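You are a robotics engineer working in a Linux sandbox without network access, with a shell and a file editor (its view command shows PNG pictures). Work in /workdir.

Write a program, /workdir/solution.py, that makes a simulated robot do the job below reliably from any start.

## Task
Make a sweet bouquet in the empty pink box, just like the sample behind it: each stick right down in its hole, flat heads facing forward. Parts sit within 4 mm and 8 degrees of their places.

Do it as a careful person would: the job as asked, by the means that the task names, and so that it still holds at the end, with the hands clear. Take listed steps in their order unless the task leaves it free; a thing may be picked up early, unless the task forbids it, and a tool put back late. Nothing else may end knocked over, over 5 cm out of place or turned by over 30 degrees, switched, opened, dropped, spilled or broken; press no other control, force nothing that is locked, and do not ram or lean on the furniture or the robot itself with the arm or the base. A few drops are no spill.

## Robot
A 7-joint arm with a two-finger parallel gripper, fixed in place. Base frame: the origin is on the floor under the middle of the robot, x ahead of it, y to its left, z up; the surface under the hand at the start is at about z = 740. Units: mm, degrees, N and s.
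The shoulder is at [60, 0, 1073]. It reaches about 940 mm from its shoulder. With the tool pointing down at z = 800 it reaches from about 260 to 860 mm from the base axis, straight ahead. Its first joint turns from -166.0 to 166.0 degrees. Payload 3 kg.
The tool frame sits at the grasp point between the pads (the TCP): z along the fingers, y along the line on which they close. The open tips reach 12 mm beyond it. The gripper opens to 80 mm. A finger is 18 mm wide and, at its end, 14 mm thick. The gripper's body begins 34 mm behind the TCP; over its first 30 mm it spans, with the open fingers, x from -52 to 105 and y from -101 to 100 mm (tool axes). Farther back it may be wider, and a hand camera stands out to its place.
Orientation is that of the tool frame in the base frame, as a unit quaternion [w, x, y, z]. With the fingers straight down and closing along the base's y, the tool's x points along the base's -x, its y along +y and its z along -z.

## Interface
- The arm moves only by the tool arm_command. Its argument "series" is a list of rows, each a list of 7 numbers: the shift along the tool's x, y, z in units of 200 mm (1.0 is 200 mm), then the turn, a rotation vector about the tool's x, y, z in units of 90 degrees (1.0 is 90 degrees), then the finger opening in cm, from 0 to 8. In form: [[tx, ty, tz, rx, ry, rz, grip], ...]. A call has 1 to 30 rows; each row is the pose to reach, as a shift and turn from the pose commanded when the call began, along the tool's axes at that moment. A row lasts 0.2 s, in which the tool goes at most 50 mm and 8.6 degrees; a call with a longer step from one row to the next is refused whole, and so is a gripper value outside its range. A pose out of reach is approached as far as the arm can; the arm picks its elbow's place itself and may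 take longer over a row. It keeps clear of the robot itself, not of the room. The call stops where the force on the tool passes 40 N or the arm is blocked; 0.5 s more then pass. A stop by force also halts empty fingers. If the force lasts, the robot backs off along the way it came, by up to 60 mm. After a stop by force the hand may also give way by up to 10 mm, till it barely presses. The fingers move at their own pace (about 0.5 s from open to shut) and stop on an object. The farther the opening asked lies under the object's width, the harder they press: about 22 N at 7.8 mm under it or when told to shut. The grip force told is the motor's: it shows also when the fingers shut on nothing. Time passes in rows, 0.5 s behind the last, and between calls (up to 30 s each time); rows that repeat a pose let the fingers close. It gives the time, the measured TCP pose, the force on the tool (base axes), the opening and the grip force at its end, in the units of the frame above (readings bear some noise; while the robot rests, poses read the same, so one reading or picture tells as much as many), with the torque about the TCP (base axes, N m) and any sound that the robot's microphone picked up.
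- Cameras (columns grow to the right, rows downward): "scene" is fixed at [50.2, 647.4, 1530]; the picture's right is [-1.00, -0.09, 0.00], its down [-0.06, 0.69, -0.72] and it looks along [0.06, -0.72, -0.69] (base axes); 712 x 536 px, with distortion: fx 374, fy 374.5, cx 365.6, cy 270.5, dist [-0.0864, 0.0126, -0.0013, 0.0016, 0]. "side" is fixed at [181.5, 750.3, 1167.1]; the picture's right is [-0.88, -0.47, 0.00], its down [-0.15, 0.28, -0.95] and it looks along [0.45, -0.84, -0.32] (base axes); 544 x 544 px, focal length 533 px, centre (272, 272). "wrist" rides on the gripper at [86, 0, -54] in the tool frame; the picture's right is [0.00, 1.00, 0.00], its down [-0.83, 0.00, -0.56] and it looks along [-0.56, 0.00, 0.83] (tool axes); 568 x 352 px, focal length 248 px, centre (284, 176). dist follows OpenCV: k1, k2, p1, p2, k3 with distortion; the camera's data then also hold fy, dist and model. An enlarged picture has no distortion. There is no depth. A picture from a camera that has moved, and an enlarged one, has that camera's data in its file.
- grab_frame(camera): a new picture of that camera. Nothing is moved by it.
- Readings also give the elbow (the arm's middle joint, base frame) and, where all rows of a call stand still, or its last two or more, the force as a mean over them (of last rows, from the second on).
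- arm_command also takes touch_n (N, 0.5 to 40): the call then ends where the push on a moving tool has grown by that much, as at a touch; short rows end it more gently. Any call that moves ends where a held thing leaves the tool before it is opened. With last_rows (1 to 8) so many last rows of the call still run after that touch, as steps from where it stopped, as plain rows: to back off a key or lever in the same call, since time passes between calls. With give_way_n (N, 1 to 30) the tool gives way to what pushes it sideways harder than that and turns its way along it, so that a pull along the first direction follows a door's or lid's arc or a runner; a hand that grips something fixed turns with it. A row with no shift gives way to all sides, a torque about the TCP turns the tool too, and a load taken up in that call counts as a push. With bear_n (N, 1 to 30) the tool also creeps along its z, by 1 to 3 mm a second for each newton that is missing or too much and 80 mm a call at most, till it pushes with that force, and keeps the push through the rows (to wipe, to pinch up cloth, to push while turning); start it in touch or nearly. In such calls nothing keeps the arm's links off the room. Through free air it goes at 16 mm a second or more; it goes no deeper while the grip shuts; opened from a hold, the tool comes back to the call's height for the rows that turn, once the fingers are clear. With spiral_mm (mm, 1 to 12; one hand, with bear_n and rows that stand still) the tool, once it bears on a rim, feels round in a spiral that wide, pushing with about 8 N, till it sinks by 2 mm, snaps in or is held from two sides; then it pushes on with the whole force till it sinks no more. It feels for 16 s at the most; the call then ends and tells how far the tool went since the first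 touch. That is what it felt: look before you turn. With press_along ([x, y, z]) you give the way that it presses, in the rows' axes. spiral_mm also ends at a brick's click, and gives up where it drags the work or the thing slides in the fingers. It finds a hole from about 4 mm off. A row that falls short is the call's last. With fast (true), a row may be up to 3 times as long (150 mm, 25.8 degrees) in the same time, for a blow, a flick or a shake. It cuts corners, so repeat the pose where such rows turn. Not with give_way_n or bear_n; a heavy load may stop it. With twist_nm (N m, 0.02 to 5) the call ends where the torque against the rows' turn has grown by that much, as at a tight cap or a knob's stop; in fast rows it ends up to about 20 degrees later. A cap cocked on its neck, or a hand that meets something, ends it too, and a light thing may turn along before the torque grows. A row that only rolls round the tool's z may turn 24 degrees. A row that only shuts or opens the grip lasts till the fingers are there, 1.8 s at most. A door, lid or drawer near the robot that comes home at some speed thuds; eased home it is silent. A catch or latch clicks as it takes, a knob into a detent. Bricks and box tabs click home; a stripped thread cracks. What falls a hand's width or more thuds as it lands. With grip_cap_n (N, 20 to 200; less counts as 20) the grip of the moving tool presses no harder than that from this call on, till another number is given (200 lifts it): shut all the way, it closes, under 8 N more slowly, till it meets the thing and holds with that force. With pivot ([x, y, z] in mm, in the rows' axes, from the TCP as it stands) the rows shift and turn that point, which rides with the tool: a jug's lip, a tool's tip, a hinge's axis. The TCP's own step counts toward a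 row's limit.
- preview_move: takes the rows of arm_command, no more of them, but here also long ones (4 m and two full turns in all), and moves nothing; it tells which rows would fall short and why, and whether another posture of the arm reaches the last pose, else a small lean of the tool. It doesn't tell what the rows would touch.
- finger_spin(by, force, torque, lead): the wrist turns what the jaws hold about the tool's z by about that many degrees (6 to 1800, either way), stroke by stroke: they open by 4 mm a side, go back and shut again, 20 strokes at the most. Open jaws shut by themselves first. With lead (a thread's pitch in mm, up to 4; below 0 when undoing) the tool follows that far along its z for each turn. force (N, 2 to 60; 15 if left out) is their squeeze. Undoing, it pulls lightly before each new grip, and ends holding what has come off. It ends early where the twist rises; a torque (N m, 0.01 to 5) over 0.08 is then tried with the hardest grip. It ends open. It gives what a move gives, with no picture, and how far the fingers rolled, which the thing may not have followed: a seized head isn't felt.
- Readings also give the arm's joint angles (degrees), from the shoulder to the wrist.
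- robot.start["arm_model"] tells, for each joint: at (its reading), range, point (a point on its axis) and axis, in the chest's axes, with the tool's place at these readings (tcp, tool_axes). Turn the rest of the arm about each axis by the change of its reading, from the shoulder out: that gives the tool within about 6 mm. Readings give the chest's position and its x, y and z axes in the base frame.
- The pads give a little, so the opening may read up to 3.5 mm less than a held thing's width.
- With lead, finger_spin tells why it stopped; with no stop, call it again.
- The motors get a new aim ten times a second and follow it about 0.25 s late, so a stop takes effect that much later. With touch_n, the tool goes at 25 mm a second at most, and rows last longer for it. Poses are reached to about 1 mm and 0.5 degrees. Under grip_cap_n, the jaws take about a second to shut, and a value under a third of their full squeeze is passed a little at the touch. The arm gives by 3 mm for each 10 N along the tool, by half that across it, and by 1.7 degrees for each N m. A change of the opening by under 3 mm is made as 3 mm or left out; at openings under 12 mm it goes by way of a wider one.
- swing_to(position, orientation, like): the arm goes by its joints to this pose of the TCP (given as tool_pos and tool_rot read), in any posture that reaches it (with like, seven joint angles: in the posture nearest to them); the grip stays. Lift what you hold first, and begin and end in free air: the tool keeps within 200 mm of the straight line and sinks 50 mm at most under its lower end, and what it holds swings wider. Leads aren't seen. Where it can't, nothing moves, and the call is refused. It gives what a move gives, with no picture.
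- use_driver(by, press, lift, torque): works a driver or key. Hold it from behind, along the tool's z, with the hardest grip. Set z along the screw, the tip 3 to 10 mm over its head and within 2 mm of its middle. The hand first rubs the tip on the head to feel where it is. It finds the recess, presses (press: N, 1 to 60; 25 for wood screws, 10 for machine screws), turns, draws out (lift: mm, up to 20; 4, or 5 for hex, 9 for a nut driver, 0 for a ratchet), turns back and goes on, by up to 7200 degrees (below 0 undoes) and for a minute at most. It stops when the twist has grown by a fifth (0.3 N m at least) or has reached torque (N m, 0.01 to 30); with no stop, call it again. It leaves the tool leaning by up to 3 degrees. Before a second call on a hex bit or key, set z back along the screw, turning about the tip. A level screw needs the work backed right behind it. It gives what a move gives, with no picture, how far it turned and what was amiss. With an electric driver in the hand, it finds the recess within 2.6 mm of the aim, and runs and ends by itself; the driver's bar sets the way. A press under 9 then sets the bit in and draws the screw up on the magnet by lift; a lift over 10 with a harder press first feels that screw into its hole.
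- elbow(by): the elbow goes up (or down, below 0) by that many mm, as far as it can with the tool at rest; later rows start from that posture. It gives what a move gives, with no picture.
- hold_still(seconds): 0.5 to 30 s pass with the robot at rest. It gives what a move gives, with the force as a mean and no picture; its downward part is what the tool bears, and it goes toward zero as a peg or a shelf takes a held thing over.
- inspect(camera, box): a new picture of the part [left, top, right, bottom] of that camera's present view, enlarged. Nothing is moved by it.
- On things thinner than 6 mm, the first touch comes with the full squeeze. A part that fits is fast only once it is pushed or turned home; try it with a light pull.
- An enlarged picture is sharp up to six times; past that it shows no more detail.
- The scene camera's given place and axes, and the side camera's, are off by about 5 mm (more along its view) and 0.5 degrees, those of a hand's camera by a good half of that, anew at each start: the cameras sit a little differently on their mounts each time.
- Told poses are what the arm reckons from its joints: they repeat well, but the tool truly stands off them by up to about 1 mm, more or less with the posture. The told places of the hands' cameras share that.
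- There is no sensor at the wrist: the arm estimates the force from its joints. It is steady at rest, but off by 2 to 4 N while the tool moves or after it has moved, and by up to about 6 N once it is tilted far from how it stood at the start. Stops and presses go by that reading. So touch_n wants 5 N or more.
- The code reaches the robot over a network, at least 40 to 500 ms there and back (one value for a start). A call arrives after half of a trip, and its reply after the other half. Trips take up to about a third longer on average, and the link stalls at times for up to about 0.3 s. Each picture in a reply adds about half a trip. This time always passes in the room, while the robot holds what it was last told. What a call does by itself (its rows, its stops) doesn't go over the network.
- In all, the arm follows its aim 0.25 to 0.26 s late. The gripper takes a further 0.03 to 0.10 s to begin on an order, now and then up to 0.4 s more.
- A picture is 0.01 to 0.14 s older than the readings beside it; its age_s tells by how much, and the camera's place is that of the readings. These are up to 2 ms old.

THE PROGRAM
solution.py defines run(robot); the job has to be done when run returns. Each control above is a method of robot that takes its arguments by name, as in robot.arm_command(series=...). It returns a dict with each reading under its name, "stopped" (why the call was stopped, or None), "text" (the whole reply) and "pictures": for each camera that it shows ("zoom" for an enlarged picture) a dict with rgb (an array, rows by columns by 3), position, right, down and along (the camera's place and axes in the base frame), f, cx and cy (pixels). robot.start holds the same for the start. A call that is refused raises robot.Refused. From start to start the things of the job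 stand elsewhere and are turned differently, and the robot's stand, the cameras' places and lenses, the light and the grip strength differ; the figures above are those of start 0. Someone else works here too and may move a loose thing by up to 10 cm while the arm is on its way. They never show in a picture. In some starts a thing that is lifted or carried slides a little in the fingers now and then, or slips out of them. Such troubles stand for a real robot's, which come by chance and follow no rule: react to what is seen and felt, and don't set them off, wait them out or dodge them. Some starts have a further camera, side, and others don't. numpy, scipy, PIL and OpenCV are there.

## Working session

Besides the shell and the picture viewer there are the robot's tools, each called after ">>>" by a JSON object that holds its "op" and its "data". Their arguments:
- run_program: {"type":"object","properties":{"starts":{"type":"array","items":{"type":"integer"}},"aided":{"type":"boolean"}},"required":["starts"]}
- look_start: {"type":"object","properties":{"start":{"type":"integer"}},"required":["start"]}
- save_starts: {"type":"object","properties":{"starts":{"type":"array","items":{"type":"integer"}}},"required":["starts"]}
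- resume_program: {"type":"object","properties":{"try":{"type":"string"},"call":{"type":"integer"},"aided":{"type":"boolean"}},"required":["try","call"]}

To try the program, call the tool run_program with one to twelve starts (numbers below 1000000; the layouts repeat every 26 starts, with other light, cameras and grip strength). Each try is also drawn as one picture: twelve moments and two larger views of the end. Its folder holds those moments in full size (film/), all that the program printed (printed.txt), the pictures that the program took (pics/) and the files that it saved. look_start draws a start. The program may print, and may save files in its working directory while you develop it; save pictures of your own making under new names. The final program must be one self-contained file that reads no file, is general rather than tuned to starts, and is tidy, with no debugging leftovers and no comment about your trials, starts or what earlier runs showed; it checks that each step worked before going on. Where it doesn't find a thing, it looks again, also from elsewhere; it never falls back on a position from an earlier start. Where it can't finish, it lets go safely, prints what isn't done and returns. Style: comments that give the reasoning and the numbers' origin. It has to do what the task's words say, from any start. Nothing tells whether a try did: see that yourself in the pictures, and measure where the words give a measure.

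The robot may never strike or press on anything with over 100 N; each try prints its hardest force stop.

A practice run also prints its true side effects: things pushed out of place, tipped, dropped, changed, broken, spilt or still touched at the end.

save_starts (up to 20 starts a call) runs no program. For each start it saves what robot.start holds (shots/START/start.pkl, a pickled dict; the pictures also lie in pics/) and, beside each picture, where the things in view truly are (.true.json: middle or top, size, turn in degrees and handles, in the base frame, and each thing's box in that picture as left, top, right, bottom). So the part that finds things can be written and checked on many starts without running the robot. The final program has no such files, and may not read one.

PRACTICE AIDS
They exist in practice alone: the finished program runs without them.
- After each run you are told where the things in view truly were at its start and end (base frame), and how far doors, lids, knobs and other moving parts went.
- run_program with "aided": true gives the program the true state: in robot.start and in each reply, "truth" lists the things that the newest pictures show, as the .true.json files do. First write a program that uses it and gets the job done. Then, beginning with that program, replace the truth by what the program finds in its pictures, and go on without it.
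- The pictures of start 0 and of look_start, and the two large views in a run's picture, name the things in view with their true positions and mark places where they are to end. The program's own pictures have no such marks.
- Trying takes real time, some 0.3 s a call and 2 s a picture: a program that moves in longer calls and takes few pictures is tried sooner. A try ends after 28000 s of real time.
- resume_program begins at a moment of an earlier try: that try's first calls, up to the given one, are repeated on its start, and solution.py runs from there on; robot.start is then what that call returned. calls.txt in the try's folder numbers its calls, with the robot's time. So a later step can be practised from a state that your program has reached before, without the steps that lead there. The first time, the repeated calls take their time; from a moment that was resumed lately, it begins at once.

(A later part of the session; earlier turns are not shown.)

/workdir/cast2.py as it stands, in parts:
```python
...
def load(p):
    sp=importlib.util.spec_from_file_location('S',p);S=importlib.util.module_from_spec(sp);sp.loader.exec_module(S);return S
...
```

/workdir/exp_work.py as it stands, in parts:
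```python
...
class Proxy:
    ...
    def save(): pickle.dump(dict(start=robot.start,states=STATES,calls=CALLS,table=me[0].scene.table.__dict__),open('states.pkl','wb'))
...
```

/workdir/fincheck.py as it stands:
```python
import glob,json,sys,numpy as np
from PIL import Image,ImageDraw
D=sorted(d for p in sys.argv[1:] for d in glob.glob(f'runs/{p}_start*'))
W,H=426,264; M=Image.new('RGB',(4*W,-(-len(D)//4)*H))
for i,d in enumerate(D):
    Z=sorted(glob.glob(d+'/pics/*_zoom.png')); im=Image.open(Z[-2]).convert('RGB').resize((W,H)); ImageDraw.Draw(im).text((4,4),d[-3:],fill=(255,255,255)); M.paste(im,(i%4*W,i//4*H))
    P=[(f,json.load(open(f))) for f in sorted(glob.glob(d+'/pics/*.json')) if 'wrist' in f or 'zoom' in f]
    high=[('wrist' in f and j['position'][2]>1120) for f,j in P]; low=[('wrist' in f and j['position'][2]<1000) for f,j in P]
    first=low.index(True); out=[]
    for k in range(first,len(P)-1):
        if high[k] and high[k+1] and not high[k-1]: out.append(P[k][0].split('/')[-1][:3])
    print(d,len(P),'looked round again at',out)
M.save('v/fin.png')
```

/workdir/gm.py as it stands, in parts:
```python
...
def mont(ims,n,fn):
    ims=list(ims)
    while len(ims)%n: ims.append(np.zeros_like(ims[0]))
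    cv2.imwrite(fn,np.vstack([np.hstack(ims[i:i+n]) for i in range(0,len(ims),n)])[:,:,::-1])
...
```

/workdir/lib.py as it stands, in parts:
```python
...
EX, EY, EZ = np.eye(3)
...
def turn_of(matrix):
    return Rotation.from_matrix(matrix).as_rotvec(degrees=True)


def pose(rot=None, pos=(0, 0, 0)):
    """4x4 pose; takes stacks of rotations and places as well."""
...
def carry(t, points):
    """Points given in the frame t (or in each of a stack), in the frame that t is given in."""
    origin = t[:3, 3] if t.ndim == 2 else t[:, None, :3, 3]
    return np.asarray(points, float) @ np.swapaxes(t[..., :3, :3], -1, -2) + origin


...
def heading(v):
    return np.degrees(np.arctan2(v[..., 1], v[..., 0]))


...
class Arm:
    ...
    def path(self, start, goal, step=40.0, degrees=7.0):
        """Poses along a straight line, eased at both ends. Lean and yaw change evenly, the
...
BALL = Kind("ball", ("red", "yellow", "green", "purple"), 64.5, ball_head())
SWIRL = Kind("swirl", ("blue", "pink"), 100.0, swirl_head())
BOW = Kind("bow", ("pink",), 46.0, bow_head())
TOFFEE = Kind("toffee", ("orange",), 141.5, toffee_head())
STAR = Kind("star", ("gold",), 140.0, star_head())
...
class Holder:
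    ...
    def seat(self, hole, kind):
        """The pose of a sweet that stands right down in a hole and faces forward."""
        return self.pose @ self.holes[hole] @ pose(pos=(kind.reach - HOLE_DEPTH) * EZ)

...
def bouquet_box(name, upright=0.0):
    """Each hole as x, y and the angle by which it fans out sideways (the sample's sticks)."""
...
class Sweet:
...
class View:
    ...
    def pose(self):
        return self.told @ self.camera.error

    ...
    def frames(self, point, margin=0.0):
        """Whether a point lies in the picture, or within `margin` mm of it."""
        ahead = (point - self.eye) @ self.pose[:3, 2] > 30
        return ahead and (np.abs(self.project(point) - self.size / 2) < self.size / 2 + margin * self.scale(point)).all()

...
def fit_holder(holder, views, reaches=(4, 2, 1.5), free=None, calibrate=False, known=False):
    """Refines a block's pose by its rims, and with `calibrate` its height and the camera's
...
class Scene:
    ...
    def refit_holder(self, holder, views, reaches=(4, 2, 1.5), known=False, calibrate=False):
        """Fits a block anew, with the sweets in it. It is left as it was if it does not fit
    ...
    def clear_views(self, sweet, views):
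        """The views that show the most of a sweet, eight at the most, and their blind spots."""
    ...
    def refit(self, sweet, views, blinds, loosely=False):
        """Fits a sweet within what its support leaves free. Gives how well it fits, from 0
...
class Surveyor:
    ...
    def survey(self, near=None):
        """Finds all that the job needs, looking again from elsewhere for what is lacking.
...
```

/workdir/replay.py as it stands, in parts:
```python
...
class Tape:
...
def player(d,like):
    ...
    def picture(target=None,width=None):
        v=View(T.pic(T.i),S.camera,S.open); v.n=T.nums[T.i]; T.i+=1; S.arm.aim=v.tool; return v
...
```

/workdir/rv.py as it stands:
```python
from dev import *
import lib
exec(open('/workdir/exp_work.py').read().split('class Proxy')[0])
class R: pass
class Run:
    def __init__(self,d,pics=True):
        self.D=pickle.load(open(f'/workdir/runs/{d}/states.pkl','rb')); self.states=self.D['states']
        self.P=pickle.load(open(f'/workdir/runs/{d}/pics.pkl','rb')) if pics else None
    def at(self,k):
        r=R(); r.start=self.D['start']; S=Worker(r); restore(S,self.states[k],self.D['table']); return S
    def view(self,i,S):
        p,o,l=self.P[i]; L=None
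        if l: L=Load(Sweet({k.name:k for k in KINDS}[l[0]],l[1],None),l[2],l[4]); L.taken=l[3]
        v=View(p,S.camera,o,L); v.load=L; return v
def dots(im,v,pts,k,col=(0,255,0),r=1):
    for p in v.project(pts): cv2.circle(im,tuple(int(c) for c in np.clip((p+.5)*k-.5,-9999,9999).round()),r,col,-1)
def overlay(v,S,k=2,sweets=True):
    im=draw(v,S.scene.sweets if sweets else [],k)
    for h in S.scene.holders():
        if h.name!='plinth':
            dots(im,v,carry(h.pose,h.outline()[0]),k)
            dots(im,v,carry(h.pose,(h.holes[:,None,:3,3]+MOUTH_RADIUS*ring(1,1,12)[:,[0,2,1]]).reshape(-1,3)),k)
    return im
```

>>> {"op": "run_program", "data": {"starts": [264,265,266,267,268,269]}}

```text
start 264: the program ran to its end; ended at 1176 s after 538 calls; force stops 0; side effects: none; picture: runs/087_start264/film.png
truly, at the start (base frame, mm): bouquet box middle [614.0, 72.0, 762.0], turned 130.0 degrees; ball lollipop middle [542.0, 424.0, 785.0], turned -97.0 degrees; ball lollipop middle [524.0, 277.0, 785.0], turned -97.0 degrees; swirl lollipop middle [602.0, 416.0, 806.0], turned -97.0 degrees; bow pick middle [594.0, 343.0, 774.0], turned -97.0 degrees; swirl lollipop middle [586.0, 270.0, 806.0], turned -97.0 degrees; toffee pick middle [663.0, 408.0, 831.0], turned -97.0 degrees; star pick middle [654.0, 334.0, 828.0], turned -97.0 degrees; toffee pick middle [742.0, 260.0, 747.0], turned -147.0 degrees; ball lollipop middle [542.0, -108.0, 785.0], turned -90.0 degrees; ball lollipop middle [542.0, -182.0, 785.0], turned -90.0 degrees; ball lollipop middle [464.0, -148.0, 753.0], turned -117.0 degrees; swirl lollipop middle [684.0, -286.0, 746.0], turned 83.0 degrees; swirl lollipop middle [606.0, -256.0, 806.0], turned -90.0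 degrees; star pick middle [666.0, -109.0, 828.0], turned -90.0 degrees; toffee pick middle [791.0, -17.0, 747.0], turned 14.0 degrees
truly, at the end (base frame, mm): bouquet box middle [614.0, 72.0, 762.0], turned 130.0 degrees; ball lollipop middle [653.0, 52.0, 793.0], turned 43.0 degrees; ball lollipop middle [575.0, 143.0, 792.0], turned 6.0 degrees; swirl lollipop middle [587.0, 81.0, 815.0], turned -50.0 degrees; bow pick middle [650.0, 104.0, 783.0], turned -50.0 degrees; swirl lollipop middle [558.0, 114.0, 813.0], turned 130.0 degrees; toffee pick middle [610.0, 4.0, 839.0], turned -49.0 degrees; star pick middle [519.0, 112.0, 833.0], turned -50.0 degrees; toffee pick middle [577.0, 45.0, 840.0], turned 130.0 degrees; ball lollipop middle [625.0, 83.0, 794.0], turned -60.0 degrees; ball lollipop middle [678.0, 22.0, 792.0], turned -60.0 degrees; ball lollipop middle [601.0, 113.0, 793.0], turned -120.0 degrees; swirl lollipop middle [646.0, 10.0, 813.0], turned 130.0 degrees; swirl lollipop middle [618.0, 44.0, 815.0], turned -50.0 degrees; star pick middle [638.0, -29.0, 833.0], turned -50.0 degrees; toffee pick middle [547.0, 79.0, 839.0], turned 130.0 degrees
The bouquet is made: 15 sweets stand as in the sample.

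start 265: the program ran to its end; ended at 1475 s after 588 calls; force stops 0; side effects: none; picture: runs/087_start265/film.png
truly, at the start (base frame, mm): bouquet box middle [494.0, 572.0, 762.0], turned -123.0 degrees; ball lollipop middle [216.0, 731.0, 785.0], turned -48.0 degrees; ball lollipop middle [316.0, 621.0, 785.0], turned -48.0 degrees; swirl lollipop middle [262.0, 771.0, 806.0], turned -48.0 degrees; bow pick middle [311.0, 717.0, 774.0], turned -48.0 degrees; swirl lollipop middle [362.0, 662.0, 806.0], turned -48.0 degrees; toffee pick middle [308.0, 811.0, 831.0], turned -48.0 degrees; star pick middle [357.0, 756.0, 828.0], turned -48.0 degrees; toffee pick middle [406.0, 702.0, 831.0], turned -48.0 degrees; ball lollipop middle [566.0, 342.0, 785.0], turned -45.0 degrees; ball lollipop middle [632.0, 216.0, 753.0], turned -144.0 degrees; ball lollipop middle [734.0, 209.0, 753.0], turned 135.0 degrees; swirl lollipop middle [611.0, 387.0, 806.0], turned -45.0 degrees; swirl lollipop middle [746.0, 452.0, 746.0], turned -23.0 degrees; star pick middle [654.0, 428.0, 828.0], turned -45.0 degrees; toffee pick middle [757.0, 324.0, 831.0], turned -45.0 degrees
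truly, at the end (base frame, mm): bouquet box middle [494.0, 572.0, 762.0], turned -123.0 degrees; ball lollipop middle [503.0, 614.0, 793.0], turned 90.0 degrees; ball lollipop middle [524.0, 646.0, 792.0], turned -13.0 degrees; swirl lollipop middle [521.0, 583.0, 815.0], turned 57.0 degrees; bow pick middle [454.0, 597.0, 783.0], turned -123.0 degrees; swirl lollipop middle [545.0, 620.0, 813.0], turned -123.0 degrees; toffee pick middle [560.0, 587.0, 839.0], turned -123.0 degrees; star pick middle [484.0, 468.0, 833.0], turned -123.0 degrees; toffee pick middle [507.0, 505.0, 839.0], turned -123.0 degrees; ball lollipop middle [480.0, 580.0, 794.0], turned 53.0 degrees; ball lollipop middle [438.0, 514.0, 792.0], turned -80.0 degrees; ball lollipop middle [460.0, 546.0, 793.0], turned -81.0 degrees; swirl lollipop middle [471.0, 506.0, 813.0], turned -123.0 degrees; swirl lollipop middle [494.0, 543.0, 815.0], turned 57.0 degrees; star pick middle [585.0, 623.0, 833.0], turned -123.0 degrees; toffee pick middle [531.0, 544.0, 840.0], turned -123.0 degrees
The bouquet is made: 15 sweets stand as in the sample.

start 266: the program ran to its end; ended at 1070 s after 476 calls; force stops 0; side effects: none; picture: runs/087_start266/film.png
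truly, at the start (base frame, mm): bouquet box middle [484.0, 383.0, 762.0], turned 54.0 degrees; ball lollipop middle [235.0, 641.0, 785.0], turned -45.0 degrees; ball lollipop middle [342.0, 538.0, 785.0], turned -45.0 degrees; swirl lollipop middle [279.0, 684.0, 806.0], turned -45.0 degrees; bow pick middle [332.0, 633.0, 774.0], turned -50.0 degrees; swirl lollipop middle [347.0, 620.0, 806.0], turned 123.0 degrees; toffee pick middle [323.0, 727.0, 831.0], turned -45.0 degrees; star pick middle [375.0, 676.0, 828.0], turned -44.0 degrees; toffee pick middle [427.0, 624.0, 831.0], turned -45.0 degrees; ball lollipop middle [571.0, 243.0, 785.0], turned -49.0 degrees; ball lollipop middle [620.0, 187.0, 785.0], turned -49.0 degrees; ball lollipop middle [763.0, 64.0, 753.0], turned -143.0 degrees; swirl lollipop middle [619.0, 284.0, 806.0], turned -49.0 degrees; swirl lollipop middle [760.0, 291.0, 746.0], turned -137.0 degrees; star pick middle [665.0, 322.0, 828.0], turned -49.0 degrees; toffee pick middle [761.0, 211.0, 831.0], turned -49.0 degrees
truly, at the end (base frame, mm): bouquet box middle [484.0, 383.0, 762.0], turned 54.0 degrees; ball lollipop middle [520.0, 406.0, 793.0], turned -65.0 degrees; ball lollipop middle [543.0, 438.0, 792.0], turned 61.0 degrees; swirl lollipop middle [485.0, 413.0, 815.0], turned -126.0 degrees; bow pick middle [523.0, 356.0, 783.0], turned -126.0 degrees; swirl lollipop middle [511.0, 448.0, 813.0], turned 54.0 degrees; toffee pick middle [475.0, 451.0, 839.0], turned 54.0 degrees; star pick middle [501.0, 485.0, 833.0], turned 54.0 degrees; toffee pick middle [447.0, 415.0, 840.0], turned 54.0 degrees; ball lollipop middle [496.0, 376.0, 794.0], turned -130.0 degrees; ball lollipop middle [450.0, 310.0, 792.0], turned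 -137.0 degrees; ball lollipop middle [473.0, 342.0, 793.0], turned 102.0 degrees; swirl lollipop middle [431.0, 338.0, 813.0], turned 54.0 degrees; swirl lollipop middle [456.0, 373.0, 815.0], turned 54.0 degrees; star pick middle [391.0, 337.0, 833.0], turned -126.0 degrees; toffee pick middle [417.0, 372.0, 839.0], turned -126.0 degrees
The bouquet is made: 15 sweets stand as in the sample.

start 267: the program ran to its end; ended at 1559 s after 581 calls; force stops 0; side effects: none; picture: runs/087_start267/film.png
truly, at the start (base frame, mm): bouquet box middle [433.0, 447.0, 762.0], turned -35.0 degrees; ball lollipop middle [155.0, 665.0, 785.0], turned -43.0 degrees; ball lollipop middle [265.0, 565.0, 785.0], turned -43.0 degrees; swirl lollipop middle [198.0, 710.0, 806.0], turned -43.0 degrees; bow pick middle [252.0, 661.0, 774.0], turned -43.0 degrees; swirl lollipop middle [307.0, 611.0, 806.0], turned -43.0 degrees; toffee pick middle [133.0, 764.0, 747.0], turned 137.0 degrees; star pick middle [294.0, 704.0, 828.0], turned -43.0 degrees; toffee pick middle [380.0, 651.0, 747.0], turned 157.0 degrees; ball lollipop middle [531.0, 307.0, 785.0], turned -45.0 degrees; ball lollipop middle [686.0, 147.0, 753.0], turned -149.0 degrees; ball lollipop middle [600.0, 179.0, 749.0], turned -154.0 degrees; swirl lollipop middle [686.0, 355.0, 800.0], turned -96.0 degrees; swirl lollipop middle [680.0, 247.0, 806.0], turned -45.0 degrees; star pick middle [619.0, 393.0, 828.0], turned -45.0 degrees; toffee pick middle [722.0, 289.0, 831.0], turned -45.0 degrees
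truly, at the end (base frame, mm): bouquet box middle [433.0, 447.0, 762.0], turned -35.0 degrees; ball lollipop middle [457.0, 411.0, 793.0], turned 174.0 degrees; ball lollipop middle [360.0, 479.0, 792.0], turned -176.0 degrees; swirl lollipop middle [462.0, 446.0, 815.0], turned 145.0 degrees; bow pick middle [407.0, 408.0, 783.0], turned 145.0 degrees; swirl lollipop middle [386.0, 499.0, 813.0], turned 145.0 degrees; toffee pick middle [500.0, 458.0, 839.0], turned -35.0 degrees; star pick middle [536.0, 433.0, 833.0], turned 145.0 degrees; toffee pick middle [462.0, 485.0, 840.0], turned -35.0 degrees; ball lollipop middle [425.0, 433.0, 794.0], turned 142.0 degrees; ball lollipop middle [489.0, 389.0, 792.0], turned 12.0 degrees; ball lollipop middle [391.0, 456.0, 793.0], turned -1.0 degrees; swirl lollipop middle [498.0, 421.0, 813.0], turned -35.0 degrees; swirl lollipop middle [423.0, 474.0, 815.0], turned 146.0 degrees; star pick middle [384.0, 538.0, 833.0], turned -35.0 degrees; toffee pick middle [420.0, 514.0, 839.0], turned 145.0 degrees
The bouquet is made: 15 sweets stand as in the sample.

start 268: the program ran to its end; ended at 1636 s after 606 calls; force stops 0; side effects: none; picture: runs/087_start268/film.png
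truly, at the start (base frame, mm): bouquet box middle [493.0, 525.0, 762.0], turned -133.0 degrees; ball lollipop middle [183.0, 694.0, 785.0], turned -43.0 degrees; ball lollipop middle [293.0, 594.0, 785.0], turned -43.0 degrees; swirl lollipop middle [226.0, 739.0, 806.0], turned -43.0 degrees; bow pick middle [280.0, 690.0, 774.0], turned -43.0 degrees; swirl lollipop middle [362.0, 643.0, 782.0], turned -166.0 degrees; toffee pick middle [268.0, 783.0, 831.0], turned -43.0 degrees; star pick middle [322.0, 733.0, 828.0], turned -43.0 degrees; toffee pick middle [457.0, 680.0, 747.0], turned 138.0 degrees; ball lollipop middle [566.0, 343.0, 785.0], turned -45.0 degrees; ball lollipop middle [744.0, 183.0, 753.0], turned -105.0 degrees; ball lollipop middle [671.0, 238.0, 785.0], turned -45.0 degrees; swirl lollipop middle [630.0, 473.0, 746.0], turned 128.0 degrees; swirl lollipop middle [715.0, 283.0, 806.0], turned -45.0 degrees; star pick middle [654.0, 429.0, 828.0], turned -45.0 degrees; toffee pick middle [757.0, 324.0, 831.0], turned -45.0 degrees
truly, at the end (base frame, mm): bouquet box middle [493.0, 525.0, 762.0], turned -133.0 degrees; ball lollipop middle [454.0, 506.0, 793.0], turned 140.0 degrees; ball lollipop middle [428.0, 478.0, 792.0], turned 55.0 degrees; swirl lollipop middle [521.0, 532.0, 815.0], turned 47.0 degrees; bow pick middle [458.0, 556.0, 783.0], turned 47.0 degrees; swirl lollipop middle [551.0, 563.0, 813.0], turned 47.0 degrees; toffee pick middle [526.0, 489.0, 840.0], turned -133.0 degrees; star pick middle [591.0, 560.0, 833.0], turned -133.0 degrees; toffee pick middle [495.0, 457.0, 839.0], turned -133.0 degrees; ball lollipop middle [481.0, 534.0, 794.0], turned -45.0 degrees; ball lollipop middle [535.0, 593.0, 792.0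], turned -63.0 degrees; ball lollipop middle [509.0, 565.0, 793.0], turned -45.0 degrees; swirl lollipop middle [458.0, 464.0, 813.0], turned 47.0 degrees; swirl lollipop middle [489.0, 496.0, 815.0], turned 47.0 degrees; star pick middle [465.0, 424.0, 833.0], turned -133.0 degrees; toffee pick middle [561.0, 528.0, 839.0], turned -133.0 degrees
The bouquet is made: 15 sweets stand as in the sample.

start 269: the program ran to its end; ended at 2882 s after 1088 calls; force stops 0; side effects: none; picture: runs/087_start269/film.png
truly, at the start (base frame, mm): bouquet box middle [591.0, 391.0, 762.0], turned 83.0 degrees; ball lollipop middle [306.0, 636.0, 785.0], turned -50.0 degrees; ball lollipop middle [403.0, 523.0, 785.0], turned -50.0 degrees; swirl lollipop middle [354.0, 675.0, 806.0], turned -50.0 degrees; bow pick middle [402.0, 619.0, 774.0], turned -50.0 degrees; swirl lollipop middle [515.0, 611.0, 782.0], turned -107.0 degrees; toffee pick middle [402.0, 714.0, 831.0], turned -50.0 degrees; star pick middle [449.0, 657.0, 828.0], turned -50.0 degrees; toffee pick middle [587.0, 569.0, 747.0], turned 84.0 degrees; ball lollipop middle [656.0, 216.0, 785.0], turned -42.0 degrees; ball lollipop middle [710.0, 166.0, 785.0], turned -42.0 degrees; ball lollipop middle [765.0, 117.0, 785.0], turned -42.0 degrees; swirl lollipop middle [834.0, 296.0, 746.0], turned 63.0 degrees; swirl lollipop middle [807.0, 162.0, 806.0], turned -42.0 degrees; star pick middle [740.0, 306.0, 828.0], turned -42.0 degrees; toffee pick middle [850.0, 342.0, 747.0], turned 80.0 degrees
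truly, at the end (base frame, mm): bouquet box middle [589.0, 390.0, 762.0], turned 83.0 degrees; ball lollipop middle [610.0, 428.0, 793.0], turned -152.0 degrees; ball lollipop middle [595.0, 309.0, 792.0], turned 73.0 degrees; swirl lollipop middle [577.0, 416.0, 815.0], turned 83.0 degrees; bow pick middle [636.0, 383.0, 783.0], turned -98.0 degrees; swirl lollipop middle [564.0, 324.0, 813.0], turned -98.0 degrees; toffee pick middle [545.0, 399.0, 840.0], turned -98.0 degrees; star pick middle [554.0, 488.0, 833.0], turned 82.0 degrees; toffee pick middle [550.0, 444.0, 839.0], turned 83.0 degrees; ball lollipop middle [606.0, 389.0, 794.0], turned -102.0 degrees; ball lollipop middle [615.0, 466.0, 792.0], turned 43.0 degrees; ball lollipop middle [599.0, 348.0, 793.0], turned -9.0 degrees; swirl lollipop middle [585.0, 459.0, 813.0], turned -96.0 degrees; swirl lollipop middle [568.0, 368.0, 815.0], turned -97.0 degrees; star pick middle [530.0, 304.0, 833.0], turned -98.0 degrees; toffee pick middle [536.0, 348.0, 839.0], turned -98.0 degrees
The bouquet is made: 15 sweets stand as in the sample.
```

```bash
cd /workdir && cat >> v/ends.txt <<'E'
264|614 72 130|b 653 52 793|b 575 143 792|s 587 81 815 -50|w 650 104 783 -50|s 558 114 813 130|t 610 4 839 -49|r 519 112 833 -50|t 577 45 840 130|b 625 83 794|b 678 22 792|b 601 113 793|s 646 10 813 130|s 618 44 815 -50|r 638 -29 833 -50|t 547 79 839 130
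265|494 572 -123|b 503 614 793|b 524 646 792|s 521 583 815 57|w 454 597 783 -123|s 545 620 813 -123|t 560 587 839 -123|r 484 468 833 -123|t 507 505 839 -123|b 480 580 794|b 438 514 792|b 460 546 793|s 471 506 813 -123|s 494 543 815 57|r 585 623 833 -123|t 531 544 840 -123
266|484 383 54|b 520 406 793|b 543 438 792|s 485 413 815 -126|w 523 356 783 -126|s 511 448 813 54|t 475 451 839 54|r 501 485 833 54|t 447 415 840 54|b 496 376 794|b 450 310 792|b 473 342 793|s 431 338 813 54|s 456 373 815 54|r 391 337 833 -126|t 417 372 839 -126
267|433 447 -35|b 457 411 793|b 360 479 792|s 462 446 815 145|w 407 408 783 145|s 386 499 813 145|t 500 458 839 -35|r 536 433 833 145|t 462 485 840 -35|b 425 433 794|b 489 389 792|b 391 456 793|s 498 421 813 -35|s 423 474 815 146|r 384 538 833 -35|t 420 514 839 145
268|493 525 -133|b 454 506 793|b 428 478 792|s 521 532 815 47|w 458 556 783 47|s 551 563 813 47|t 526 489 840 -133|r 591 560 833 -133|t 495 457 839 -133|b 481 534 794|b 535 593 792|b 509 565 793|s 458 464 813 47|s 489 496 815 47|r 465 424 833 -133|t 561 528 839 -133
269|589 390 83|b 610 428 793|b 595 309 792|s 577 416 815 83|w 636 383 783 -98|s 564 324 813 -98|t 545 399 840 -98|r 554 488 833 82|t 550 444 839 83|b 606 389 794|b 615 466 792|b 599 348 793|s 585 459 813 -96|s 568 368 815 -97|r 530 304 833 -98|t 536 348 839 -98
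E
python3 chk.py 264 265 266 267 268 269; python3 fincheck.py 086 087
```

```text
264 15 parts; worst 3.4 (hole 12) refined 3.5 (hole 12) h12 [ 3.4 -0.8  0. ], next 2.9; z -1.8..0.5; turn 1 OK
265 15 parts; worst 3.4 (hole 12) refined 3.5 (hole 12) h12 [ 3.2 -1.4  0. ], next 2.7; z -1.8..0.5; turn 0 OK
266 15 parts; worst 4.5 (hole 12) refined 3.9 (hole 12) h12 [3.7 1.2 0. ], next 3.0; z -1.8..0.5; turn 0 OK
267 15 parts; worst 2.8 (hole 11) refined 2.8 (hole 11) h12 [2.  0.6 0. ], next 2.6; z -1.8..0.5; turn 1 OK
268 15 parts; worst 4.2 (hole 12) refined 3.9 (hole 12) h12 [3.7 1.1 0. ], next 2.6; z -1.8..0.5; turn 0 OK
269 15 parts; worst 4.2 (hole 9) refined 4.0 (hole 12) h12 [ 3.4 -2.1  0. ], next 3.7; z -1.8..0.5; turn 1 OK
runs/086_start258 164 looked round again at []
runs/086_start259 133 looked round again at []
runs/086_start260 108 looked round again at []
runs/086_start261 141 looked round again at ['175', '493']
runs/086_start262 145 looked round again at []
runs/086_start263 156 looked round again at ['169', '198', '358']
runs/087_start264 142 looked round again at ['107', '534']
runs/087_start265 145 looked round again at ['418']
runs/087_start266 122 looked round again at []
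runs/087_start267 146 looked round again at ['160']
runs/087_start268 146 looked round again at ['321']
runs/087_start269 329 looked round again at ['103', '109', '178', '209', '405', '417', '458', '477', '522', '556', '571', '627', '637', '680', '802', '916']
```

View /workdir/v/fin.png

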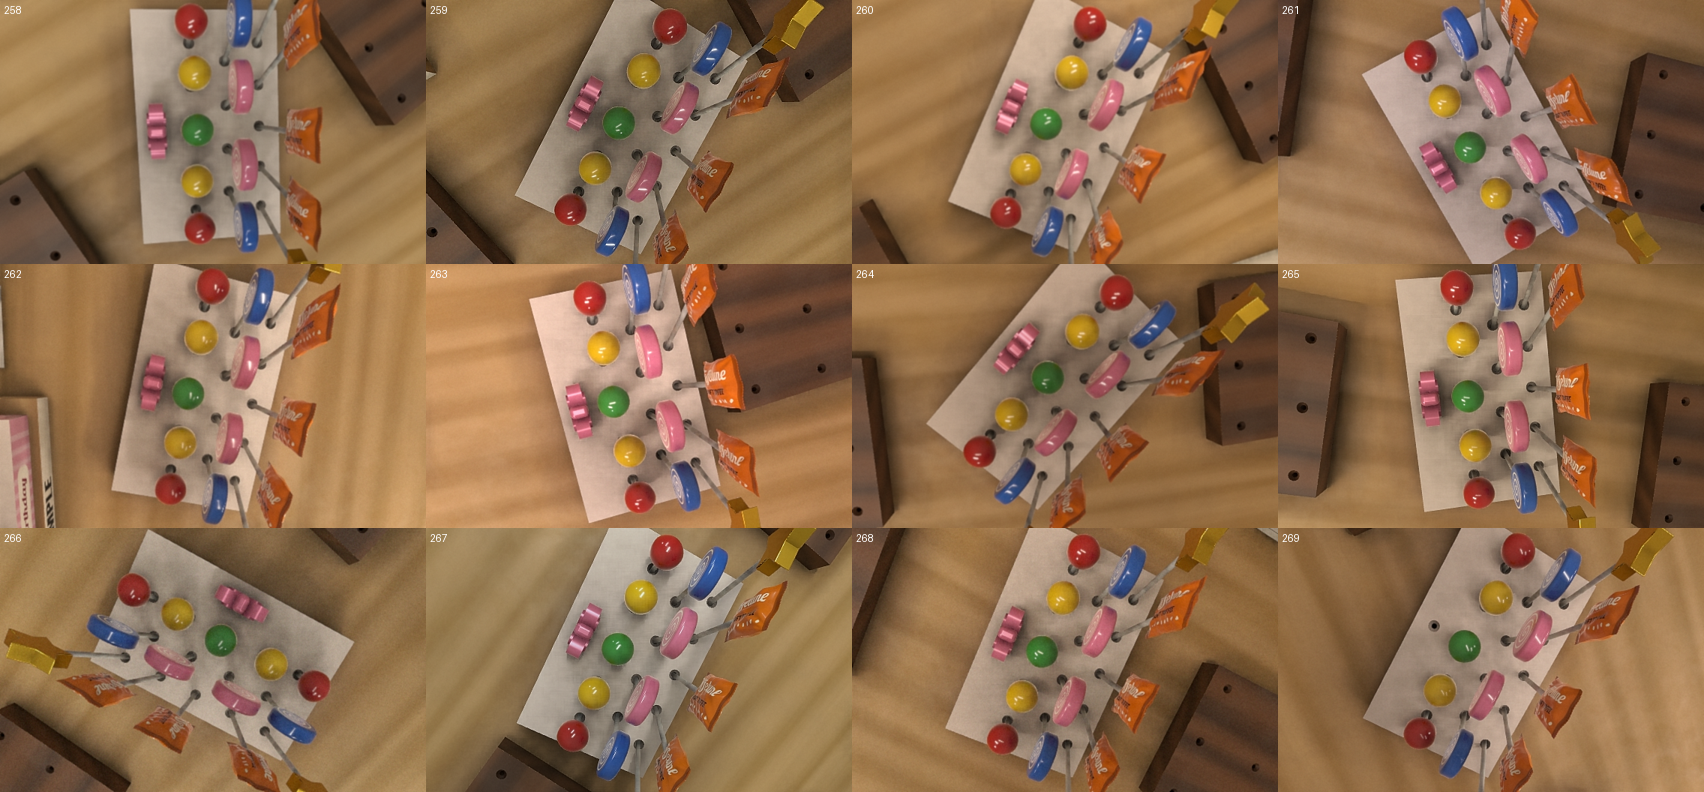

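```bash
cd /workdir && cat > endfit.py <<'E'
from replay import *
class Done(Exception): pass
WANT=[(BOW,'pink')]+[(BALL,c) for c in ('red','yellow','green','yellow','red')]+[(SWIRL,c) for c in ('blue','pink','pink','blue')]+[(STAR,'gold')]+[(TOFFEE,'orange')]*3+[(STAR,'gold')]
import io,contextlib
for d in sys.argv[1:]:
    S=player(d,'078_start225'); sc=S.scene
    def stop(v): raise Done
    sc.find_stands=stop
    try:
        with contextlib.redirect_stdout(io.StringIO()): S.survey()
    except Done: pass
    T=S.tape; Z=[i for i,f in enumerate(T.files) if 'zoom' in f][-3:]; T.i=Z[0]; S.open=22; V=[S.picture() for _ in range(3)]
    ok=sc.refit_holder(sc.box,V,(6,4,2,1.5)); nom=bouquet_box('n'); 
    sc.sweets=[Sweet(k,c,sc.box.seat(h,k),sc.box,h) for h,(k,c) in enumerate(WANT)]; sc.refit_holder(sc.box,V,known=True); nom.pose=sc.box.pose; E=[]
    for s in sc.sweets:
        for _ in range(3): q=sc.refit(s,*sc.clear_views(s,V))
        m=(s.kind.half[2]-s.kind.reach)/2*EZ; E.append((carry(s.pose,m)-carry(nom.seat(s.hole,s.kind),m))@nom.pose[:3,:3])
    N=np.linalg.norm(E,axis=1); o=np.argsort(-N)
    print(d,'last pics',Z[-1]==len(T.files)-1,ok,'worst %.2f (hole %d) next %.2f (hole %d)'%(N[o[0]],o[0],N[o[1]],o[1]),'h12',E[12],flush=True)
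E
python3 -c "import dev"; export DEV_NOBUILD=1 OMP_NUM_THREADS=1; (timeout 400 python3 endfit.py $(cd runs; ls -d 086_start*) > v/c0.txt 2>&1 &); timeout 400 python3 endfit.py $(cd runs; ls -d 087_start*); sleep 8; cat v/c0.txt
```

```text
087_start264 last pics True True worst 3.17 (hole 12) next 2.85 (hole 8) h12 [ 3.  -0.8 -0.2]
087_start265 last pics True True worst 3.89 (hole 12) next 2.71 (hole 8) h12 [ 3.7 -0.9 -0.8]
087_start266 last pics True True worst 3.92 (hole 12) next 2.76 (hole 11) h12 [ 3.9  0.6 -0.4]
087_start267 last pics True True worst 2.86 (hole 11) next 2.58 (hole 7) h12 [ 1.6  0.4 -0.5]
087_start268 last pics True True worst 3.74 (hole 12) next 2.67 (hole 13) h12 [ 3.6  0.4 -0.9]
087_start269 last pics True True worst 4.13 (hole 7) next 2.96 (hole 13) h12 [ 2.5 -1.  -0.4]
086_start258 last pics True True worst 3.33 (hole 12) next 2.83 (hole 11) h12 [ 3.2 -0.9  0. ]
086_start259 last pics True True worst 3.58 (hole 12) next 2.98 (hole 13) h12 [ 3.5 -0.8 -0.3]
086_start260 last pics True True worst 2.69 (hole 7) next 2.37 (hole 8) h12 [ 2.1 -0.2 -0.3]
086_start261 last pics True True worst 3.36 (hole 12) next 2.82 (hole 13) h12 [ 3.3  0.7 -0.5]
086_start262 last pics True True worst 3.06 (hole 12) next 2.68 (hole 8) h12 [ 3.  -0.2 -0.2]
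086_start263 last pics True True worst 2.96 (hole 7) next 2.95 (hole 12) h12 [2.9 0.3 0. ]
```

```bash
cd /workdir && cat > relooks.py <<'E'
import glob,json,sys,os
from PIL import Image,ImageDraw
rows=[]
for d in sorted(d for p in sys.argv[1:] for d in glob.glob(f'runs/{p}*')):
    F=sorted([f for f in glob.glob(d+'/pics/*.json') if 'wrist' in f or 'zoom' in f],key=lambda f:int(os.path.basename(f).split('_')[0])); P=[(f,json.load(open(f))) for f in F]
    high=[('wrist' in f and j['position'][2]>1120) for f,j in P]; low=[('wrist' in f and j['position'][2]<1000) for f,j in P]
    for k in range(low.index(True),len(P)-1):
        if high[k] and high[k+1] and not high[k-1]: rows+=[(d[-3:],F[i]) for i in (k-1,k,min(k+3,len(F)-1))]
W,H=284,176; M=Image.new('RGB',(6*W,-(-len(rows)//6)*H))
for i,(n,f) in enumerate(rows):
    im=Image.open(f[:-4]+'png').convert('RGB').resize((W,H)); ImageDraw.Draw(im).text((3,3),n+' '+os.path.basename(f)[:-5],fill=(0,255,255)); M.paste(im,(i%6*W,i//6*H))
M.save('v/tail.png'); print(len(rows)//3)
E
python3 relooks.py 086 087_start264 087_start265 087_start267 087_start268; cp v/tail.png v/m1.png; python3 relooks.py 087_start269
```

```text
10
16
```

View /workdir/v/m1.png

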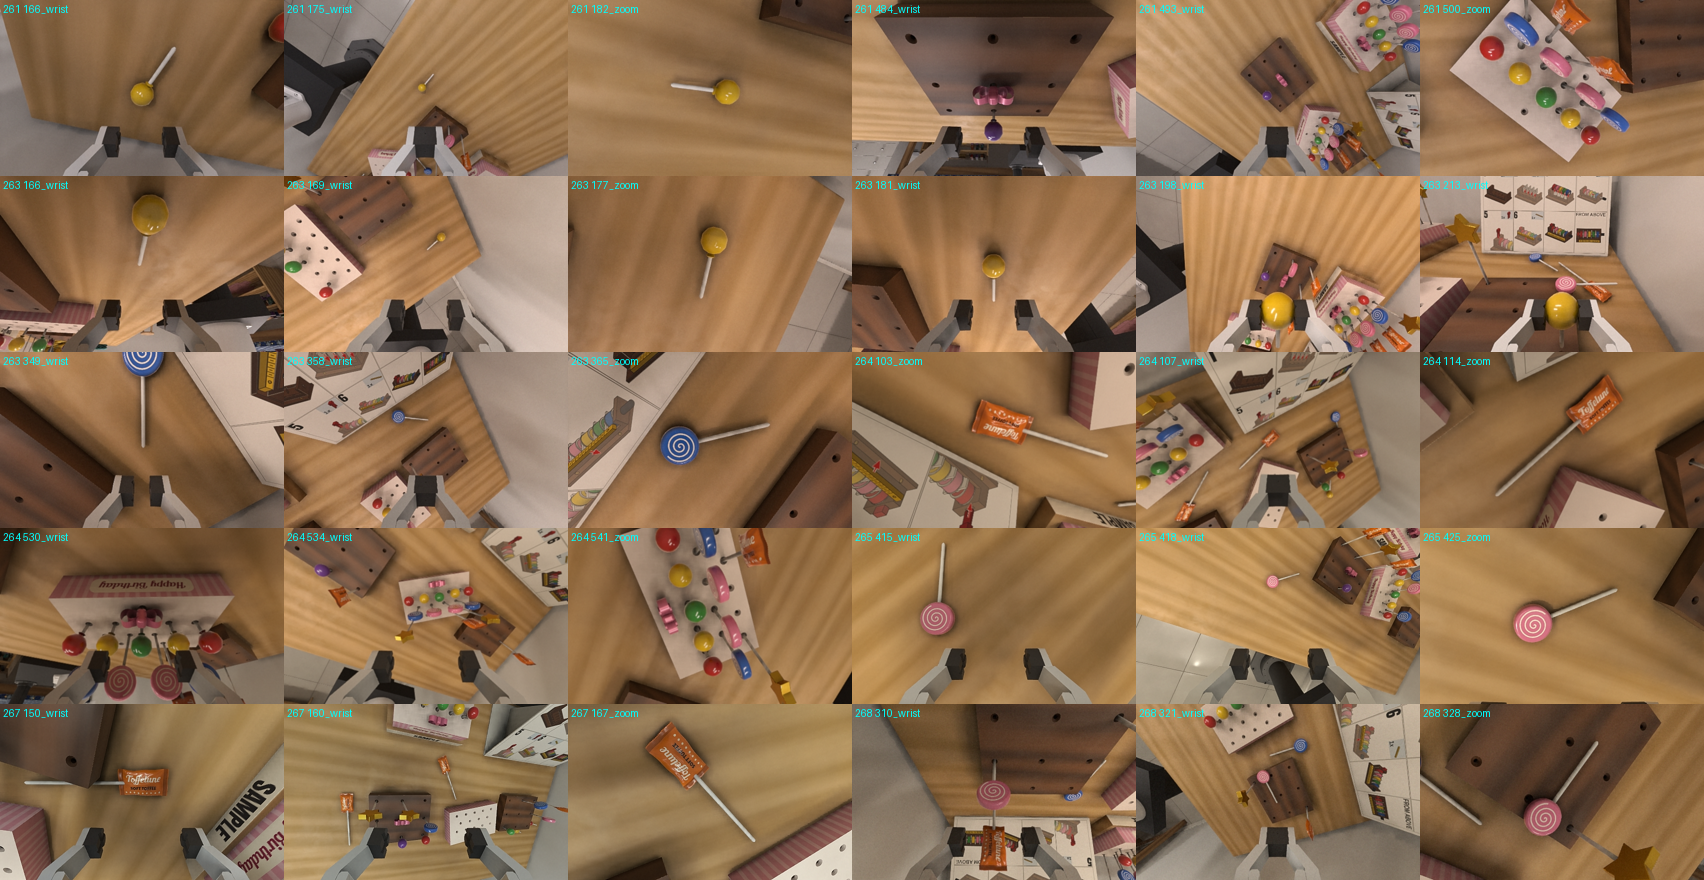

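View /workdir/v/tail.png

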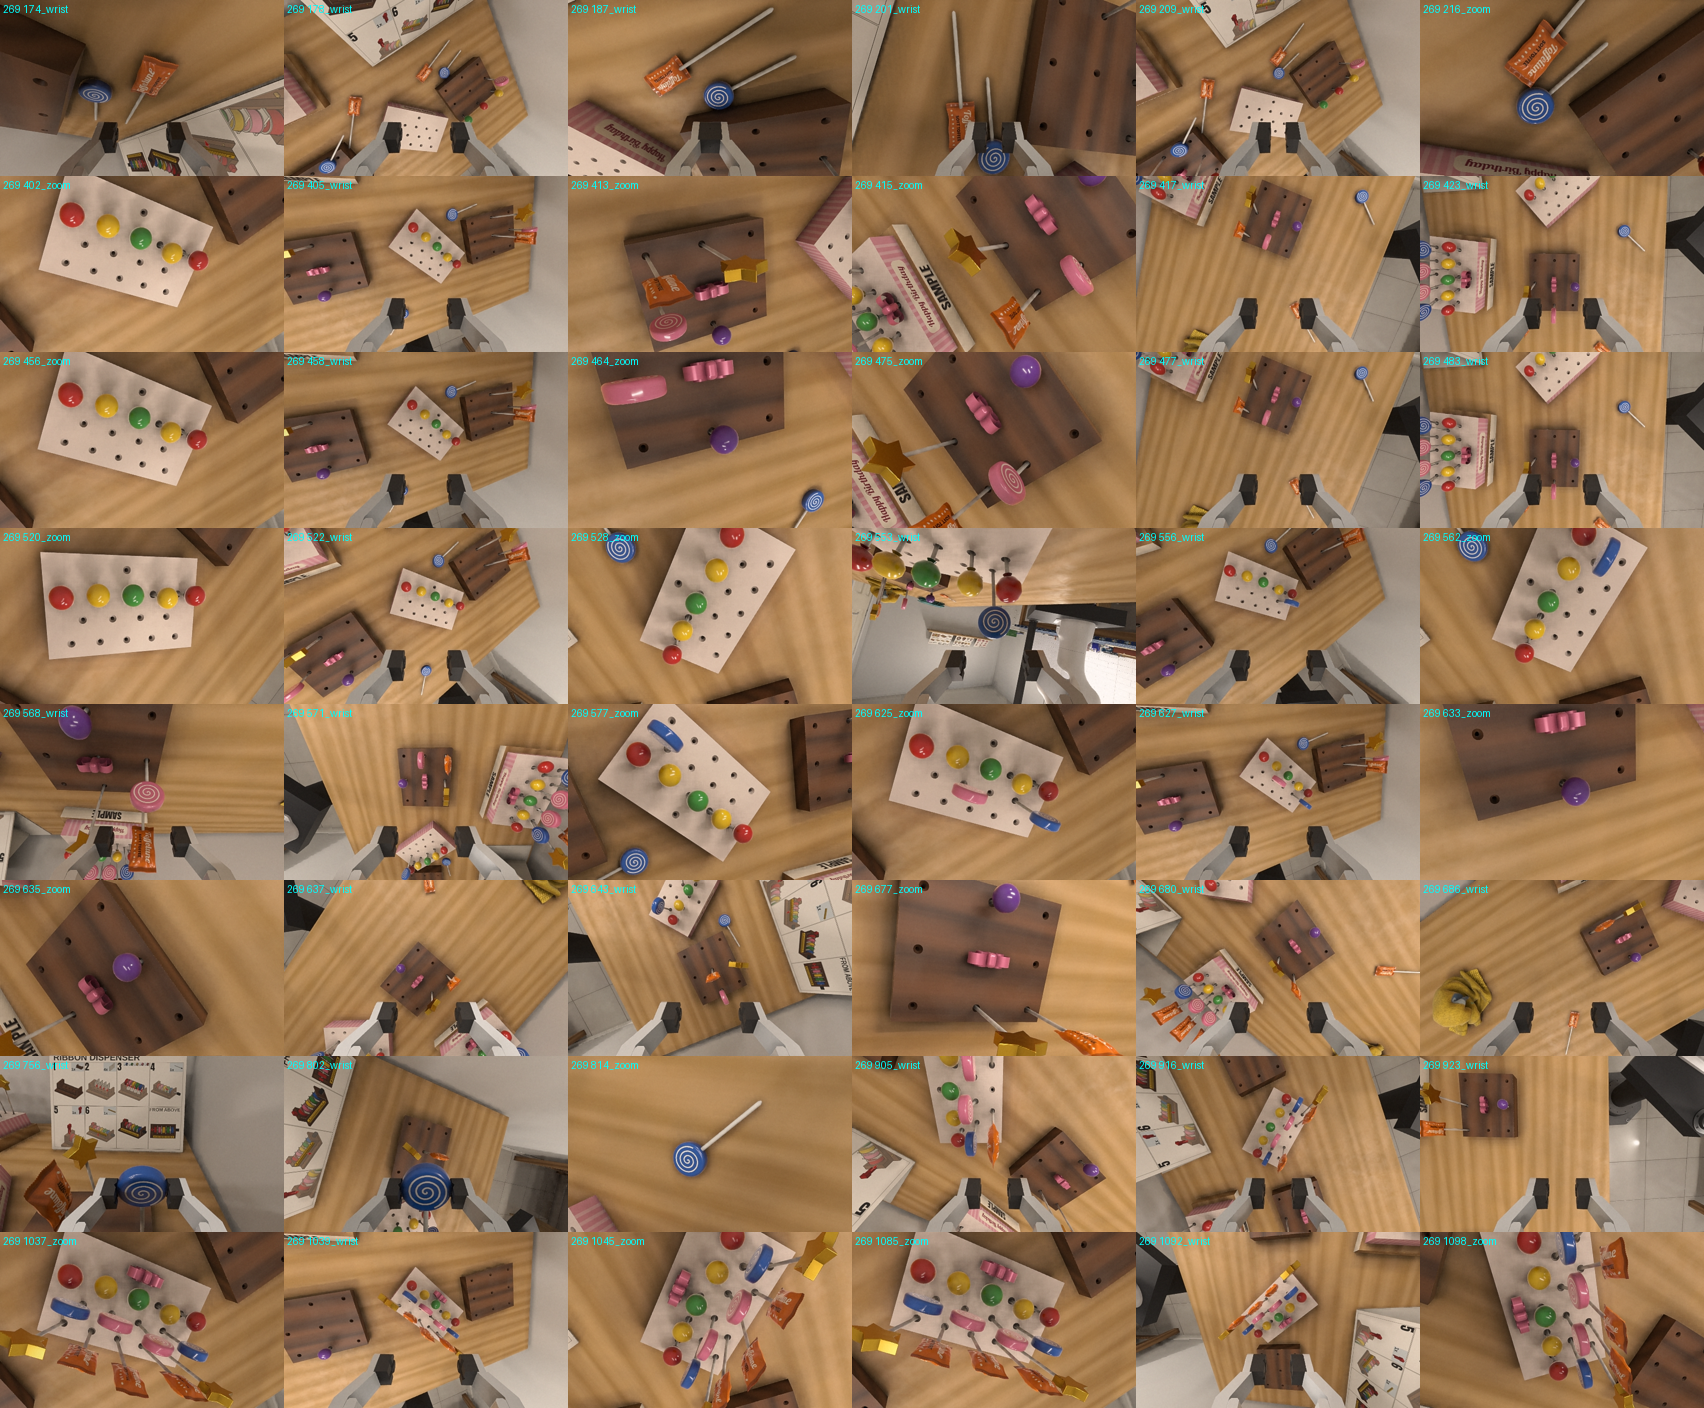

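```bash
cd /workdir; cat > cal.py <<'E'
from replay import *
import io,contextlib
class Done(Exception): pass
for d in sys.argv[1:]:
    S=player(d,'078_start225'); sc=S.scene; K=[]
    def stop(v): K.extend(v); raise Done
    sc.find_stands=stop; cal=S.calibrate; B=[]
    def c2(v): B.append(sc.box.pose); return cal(v)
    S.calibrate=c2
    try: S.survey()
    except Done: pass
    close=[v for v in K if v.f>300]
    def rep(t):
        b=sc.box.pose; print(d,t,'err',S.camera.error[:3,3],turn_of(S.camera.error[:3,:3]).round(2).tolist(),'box',b[:3,3],round(heading(b[:3,0]),1),len(close),end=' shares ')
        for V in [K,close]+[[v] for v in close]: s=fit_holder(sc.box,V,known=True); sc.box.pose=b; print(s and round(s,2),end=' ')
        print(flush=True)
    print(B[0][:3,3],heading(B[0][:3,0])); rep('once')
    for _ in range(2): sc.refit_holder(sc.box,K,(4,2,1.5,1.5),calibrate=True); rep('again')
    if '269' in d: mont([overlay(v,S,1) for v in close]+[overlay(v,S,1) for v in K if v.f<300 and v.frames(sc.box.pose[:3,3])][:8],3)
E
export DEV_NOBUILD=1 OMP_NUM_THREADS=1; (timeout 200 python3 cal.py 087_start268 087_start266 > v/c0.txt 2>&1 &); timeout 200 python3 cal.py 087_start269; sleep 10; cat v/c0.txt
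```

```text
   tour [11, 13, 16, 18, 21, 23, 26, 28, 31, 33, 36, 38, 41, 43]
[594.9 388.5 785. ] 83.0815636481202
087_start269 once err [ 2.1 -2.   0.5] [-0.52, -0.14, 0.06] box [593.6 389.3 783.9] 83.1 4 shares 0.48 0.54 0.9 0.98 0.7 0.68 
087_start269 again err [ 2.1 -2.   0.5] [-0.52, -0.14, 0.06] box [593.3 388.7 783.9] 83.0 4 shares 0.47 0.53 0.89 0.98 0.7 0.68 
087_start269 again err [ 2.1 -2.   0.5] [-0.52, -0.14, 0.06] box [593.3 388.7 783.9] 83.0 4 shares 0.48 0.53 0.89 0.98 0.7 0.69 
   tour [11, 14, 17, 19, 22, 24, 27, 29, 32, 34, 37, 40]
[492.6 525.2 785. ] -132.95815987711026
087_start268 once err [ 0.7 -1.5 -4.4] [-0.24, 0.04, -0.08] box [493.5 524.5 784.9] -133.0 4 shares 0.81 0.95 0.96 1.0 0.9 0.9 
087_start268 again err [ 0.7 -1.5 -4.4] [-0.25, 0.04, -0.08] box [493.7 524.4 784.9] -133.0 4 shares 0.81 0.95 0.96 1.0 0.9 0.9 
087_start268 again err [ 0.7 -1.5 -4.4] [-0.24, 0.04, -0.08] box [493.7 524.4 784.9] -133.0 4 shares 0.81 0.95 0.96 1.0 0.9 0.9 
   tour [11, 13, 15, 18, 21, 23, 26, 28, 31, 33, 36, 38, 41, 43, 46]
[483.1 383.3 785. ] 53.749079177634336
087_start266 once err [ 1.   1.2 -2.6] [0.15, -0.03, -0.2] box [482.8 382.8 786.4] 53.7 4 shares 0.78 0.91 0.91 0.97 0.86 0.89 
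087_start266 again err [ 1.   1.2 -2.6] [0.15, -0.03, -0.2] box [482.7 382.8 786.4] 53.7 4 shares 0.78 0.91 0.91 0.97 0.86 0.89 
087_start266 again err [ 1.   1.2 -2.6] [0.15, -0.03, -0.2] box [482.7 382.8 786.4] 53.7 4 shares 0.78 0.91 0.91 0.97 0.86 0.89 
```

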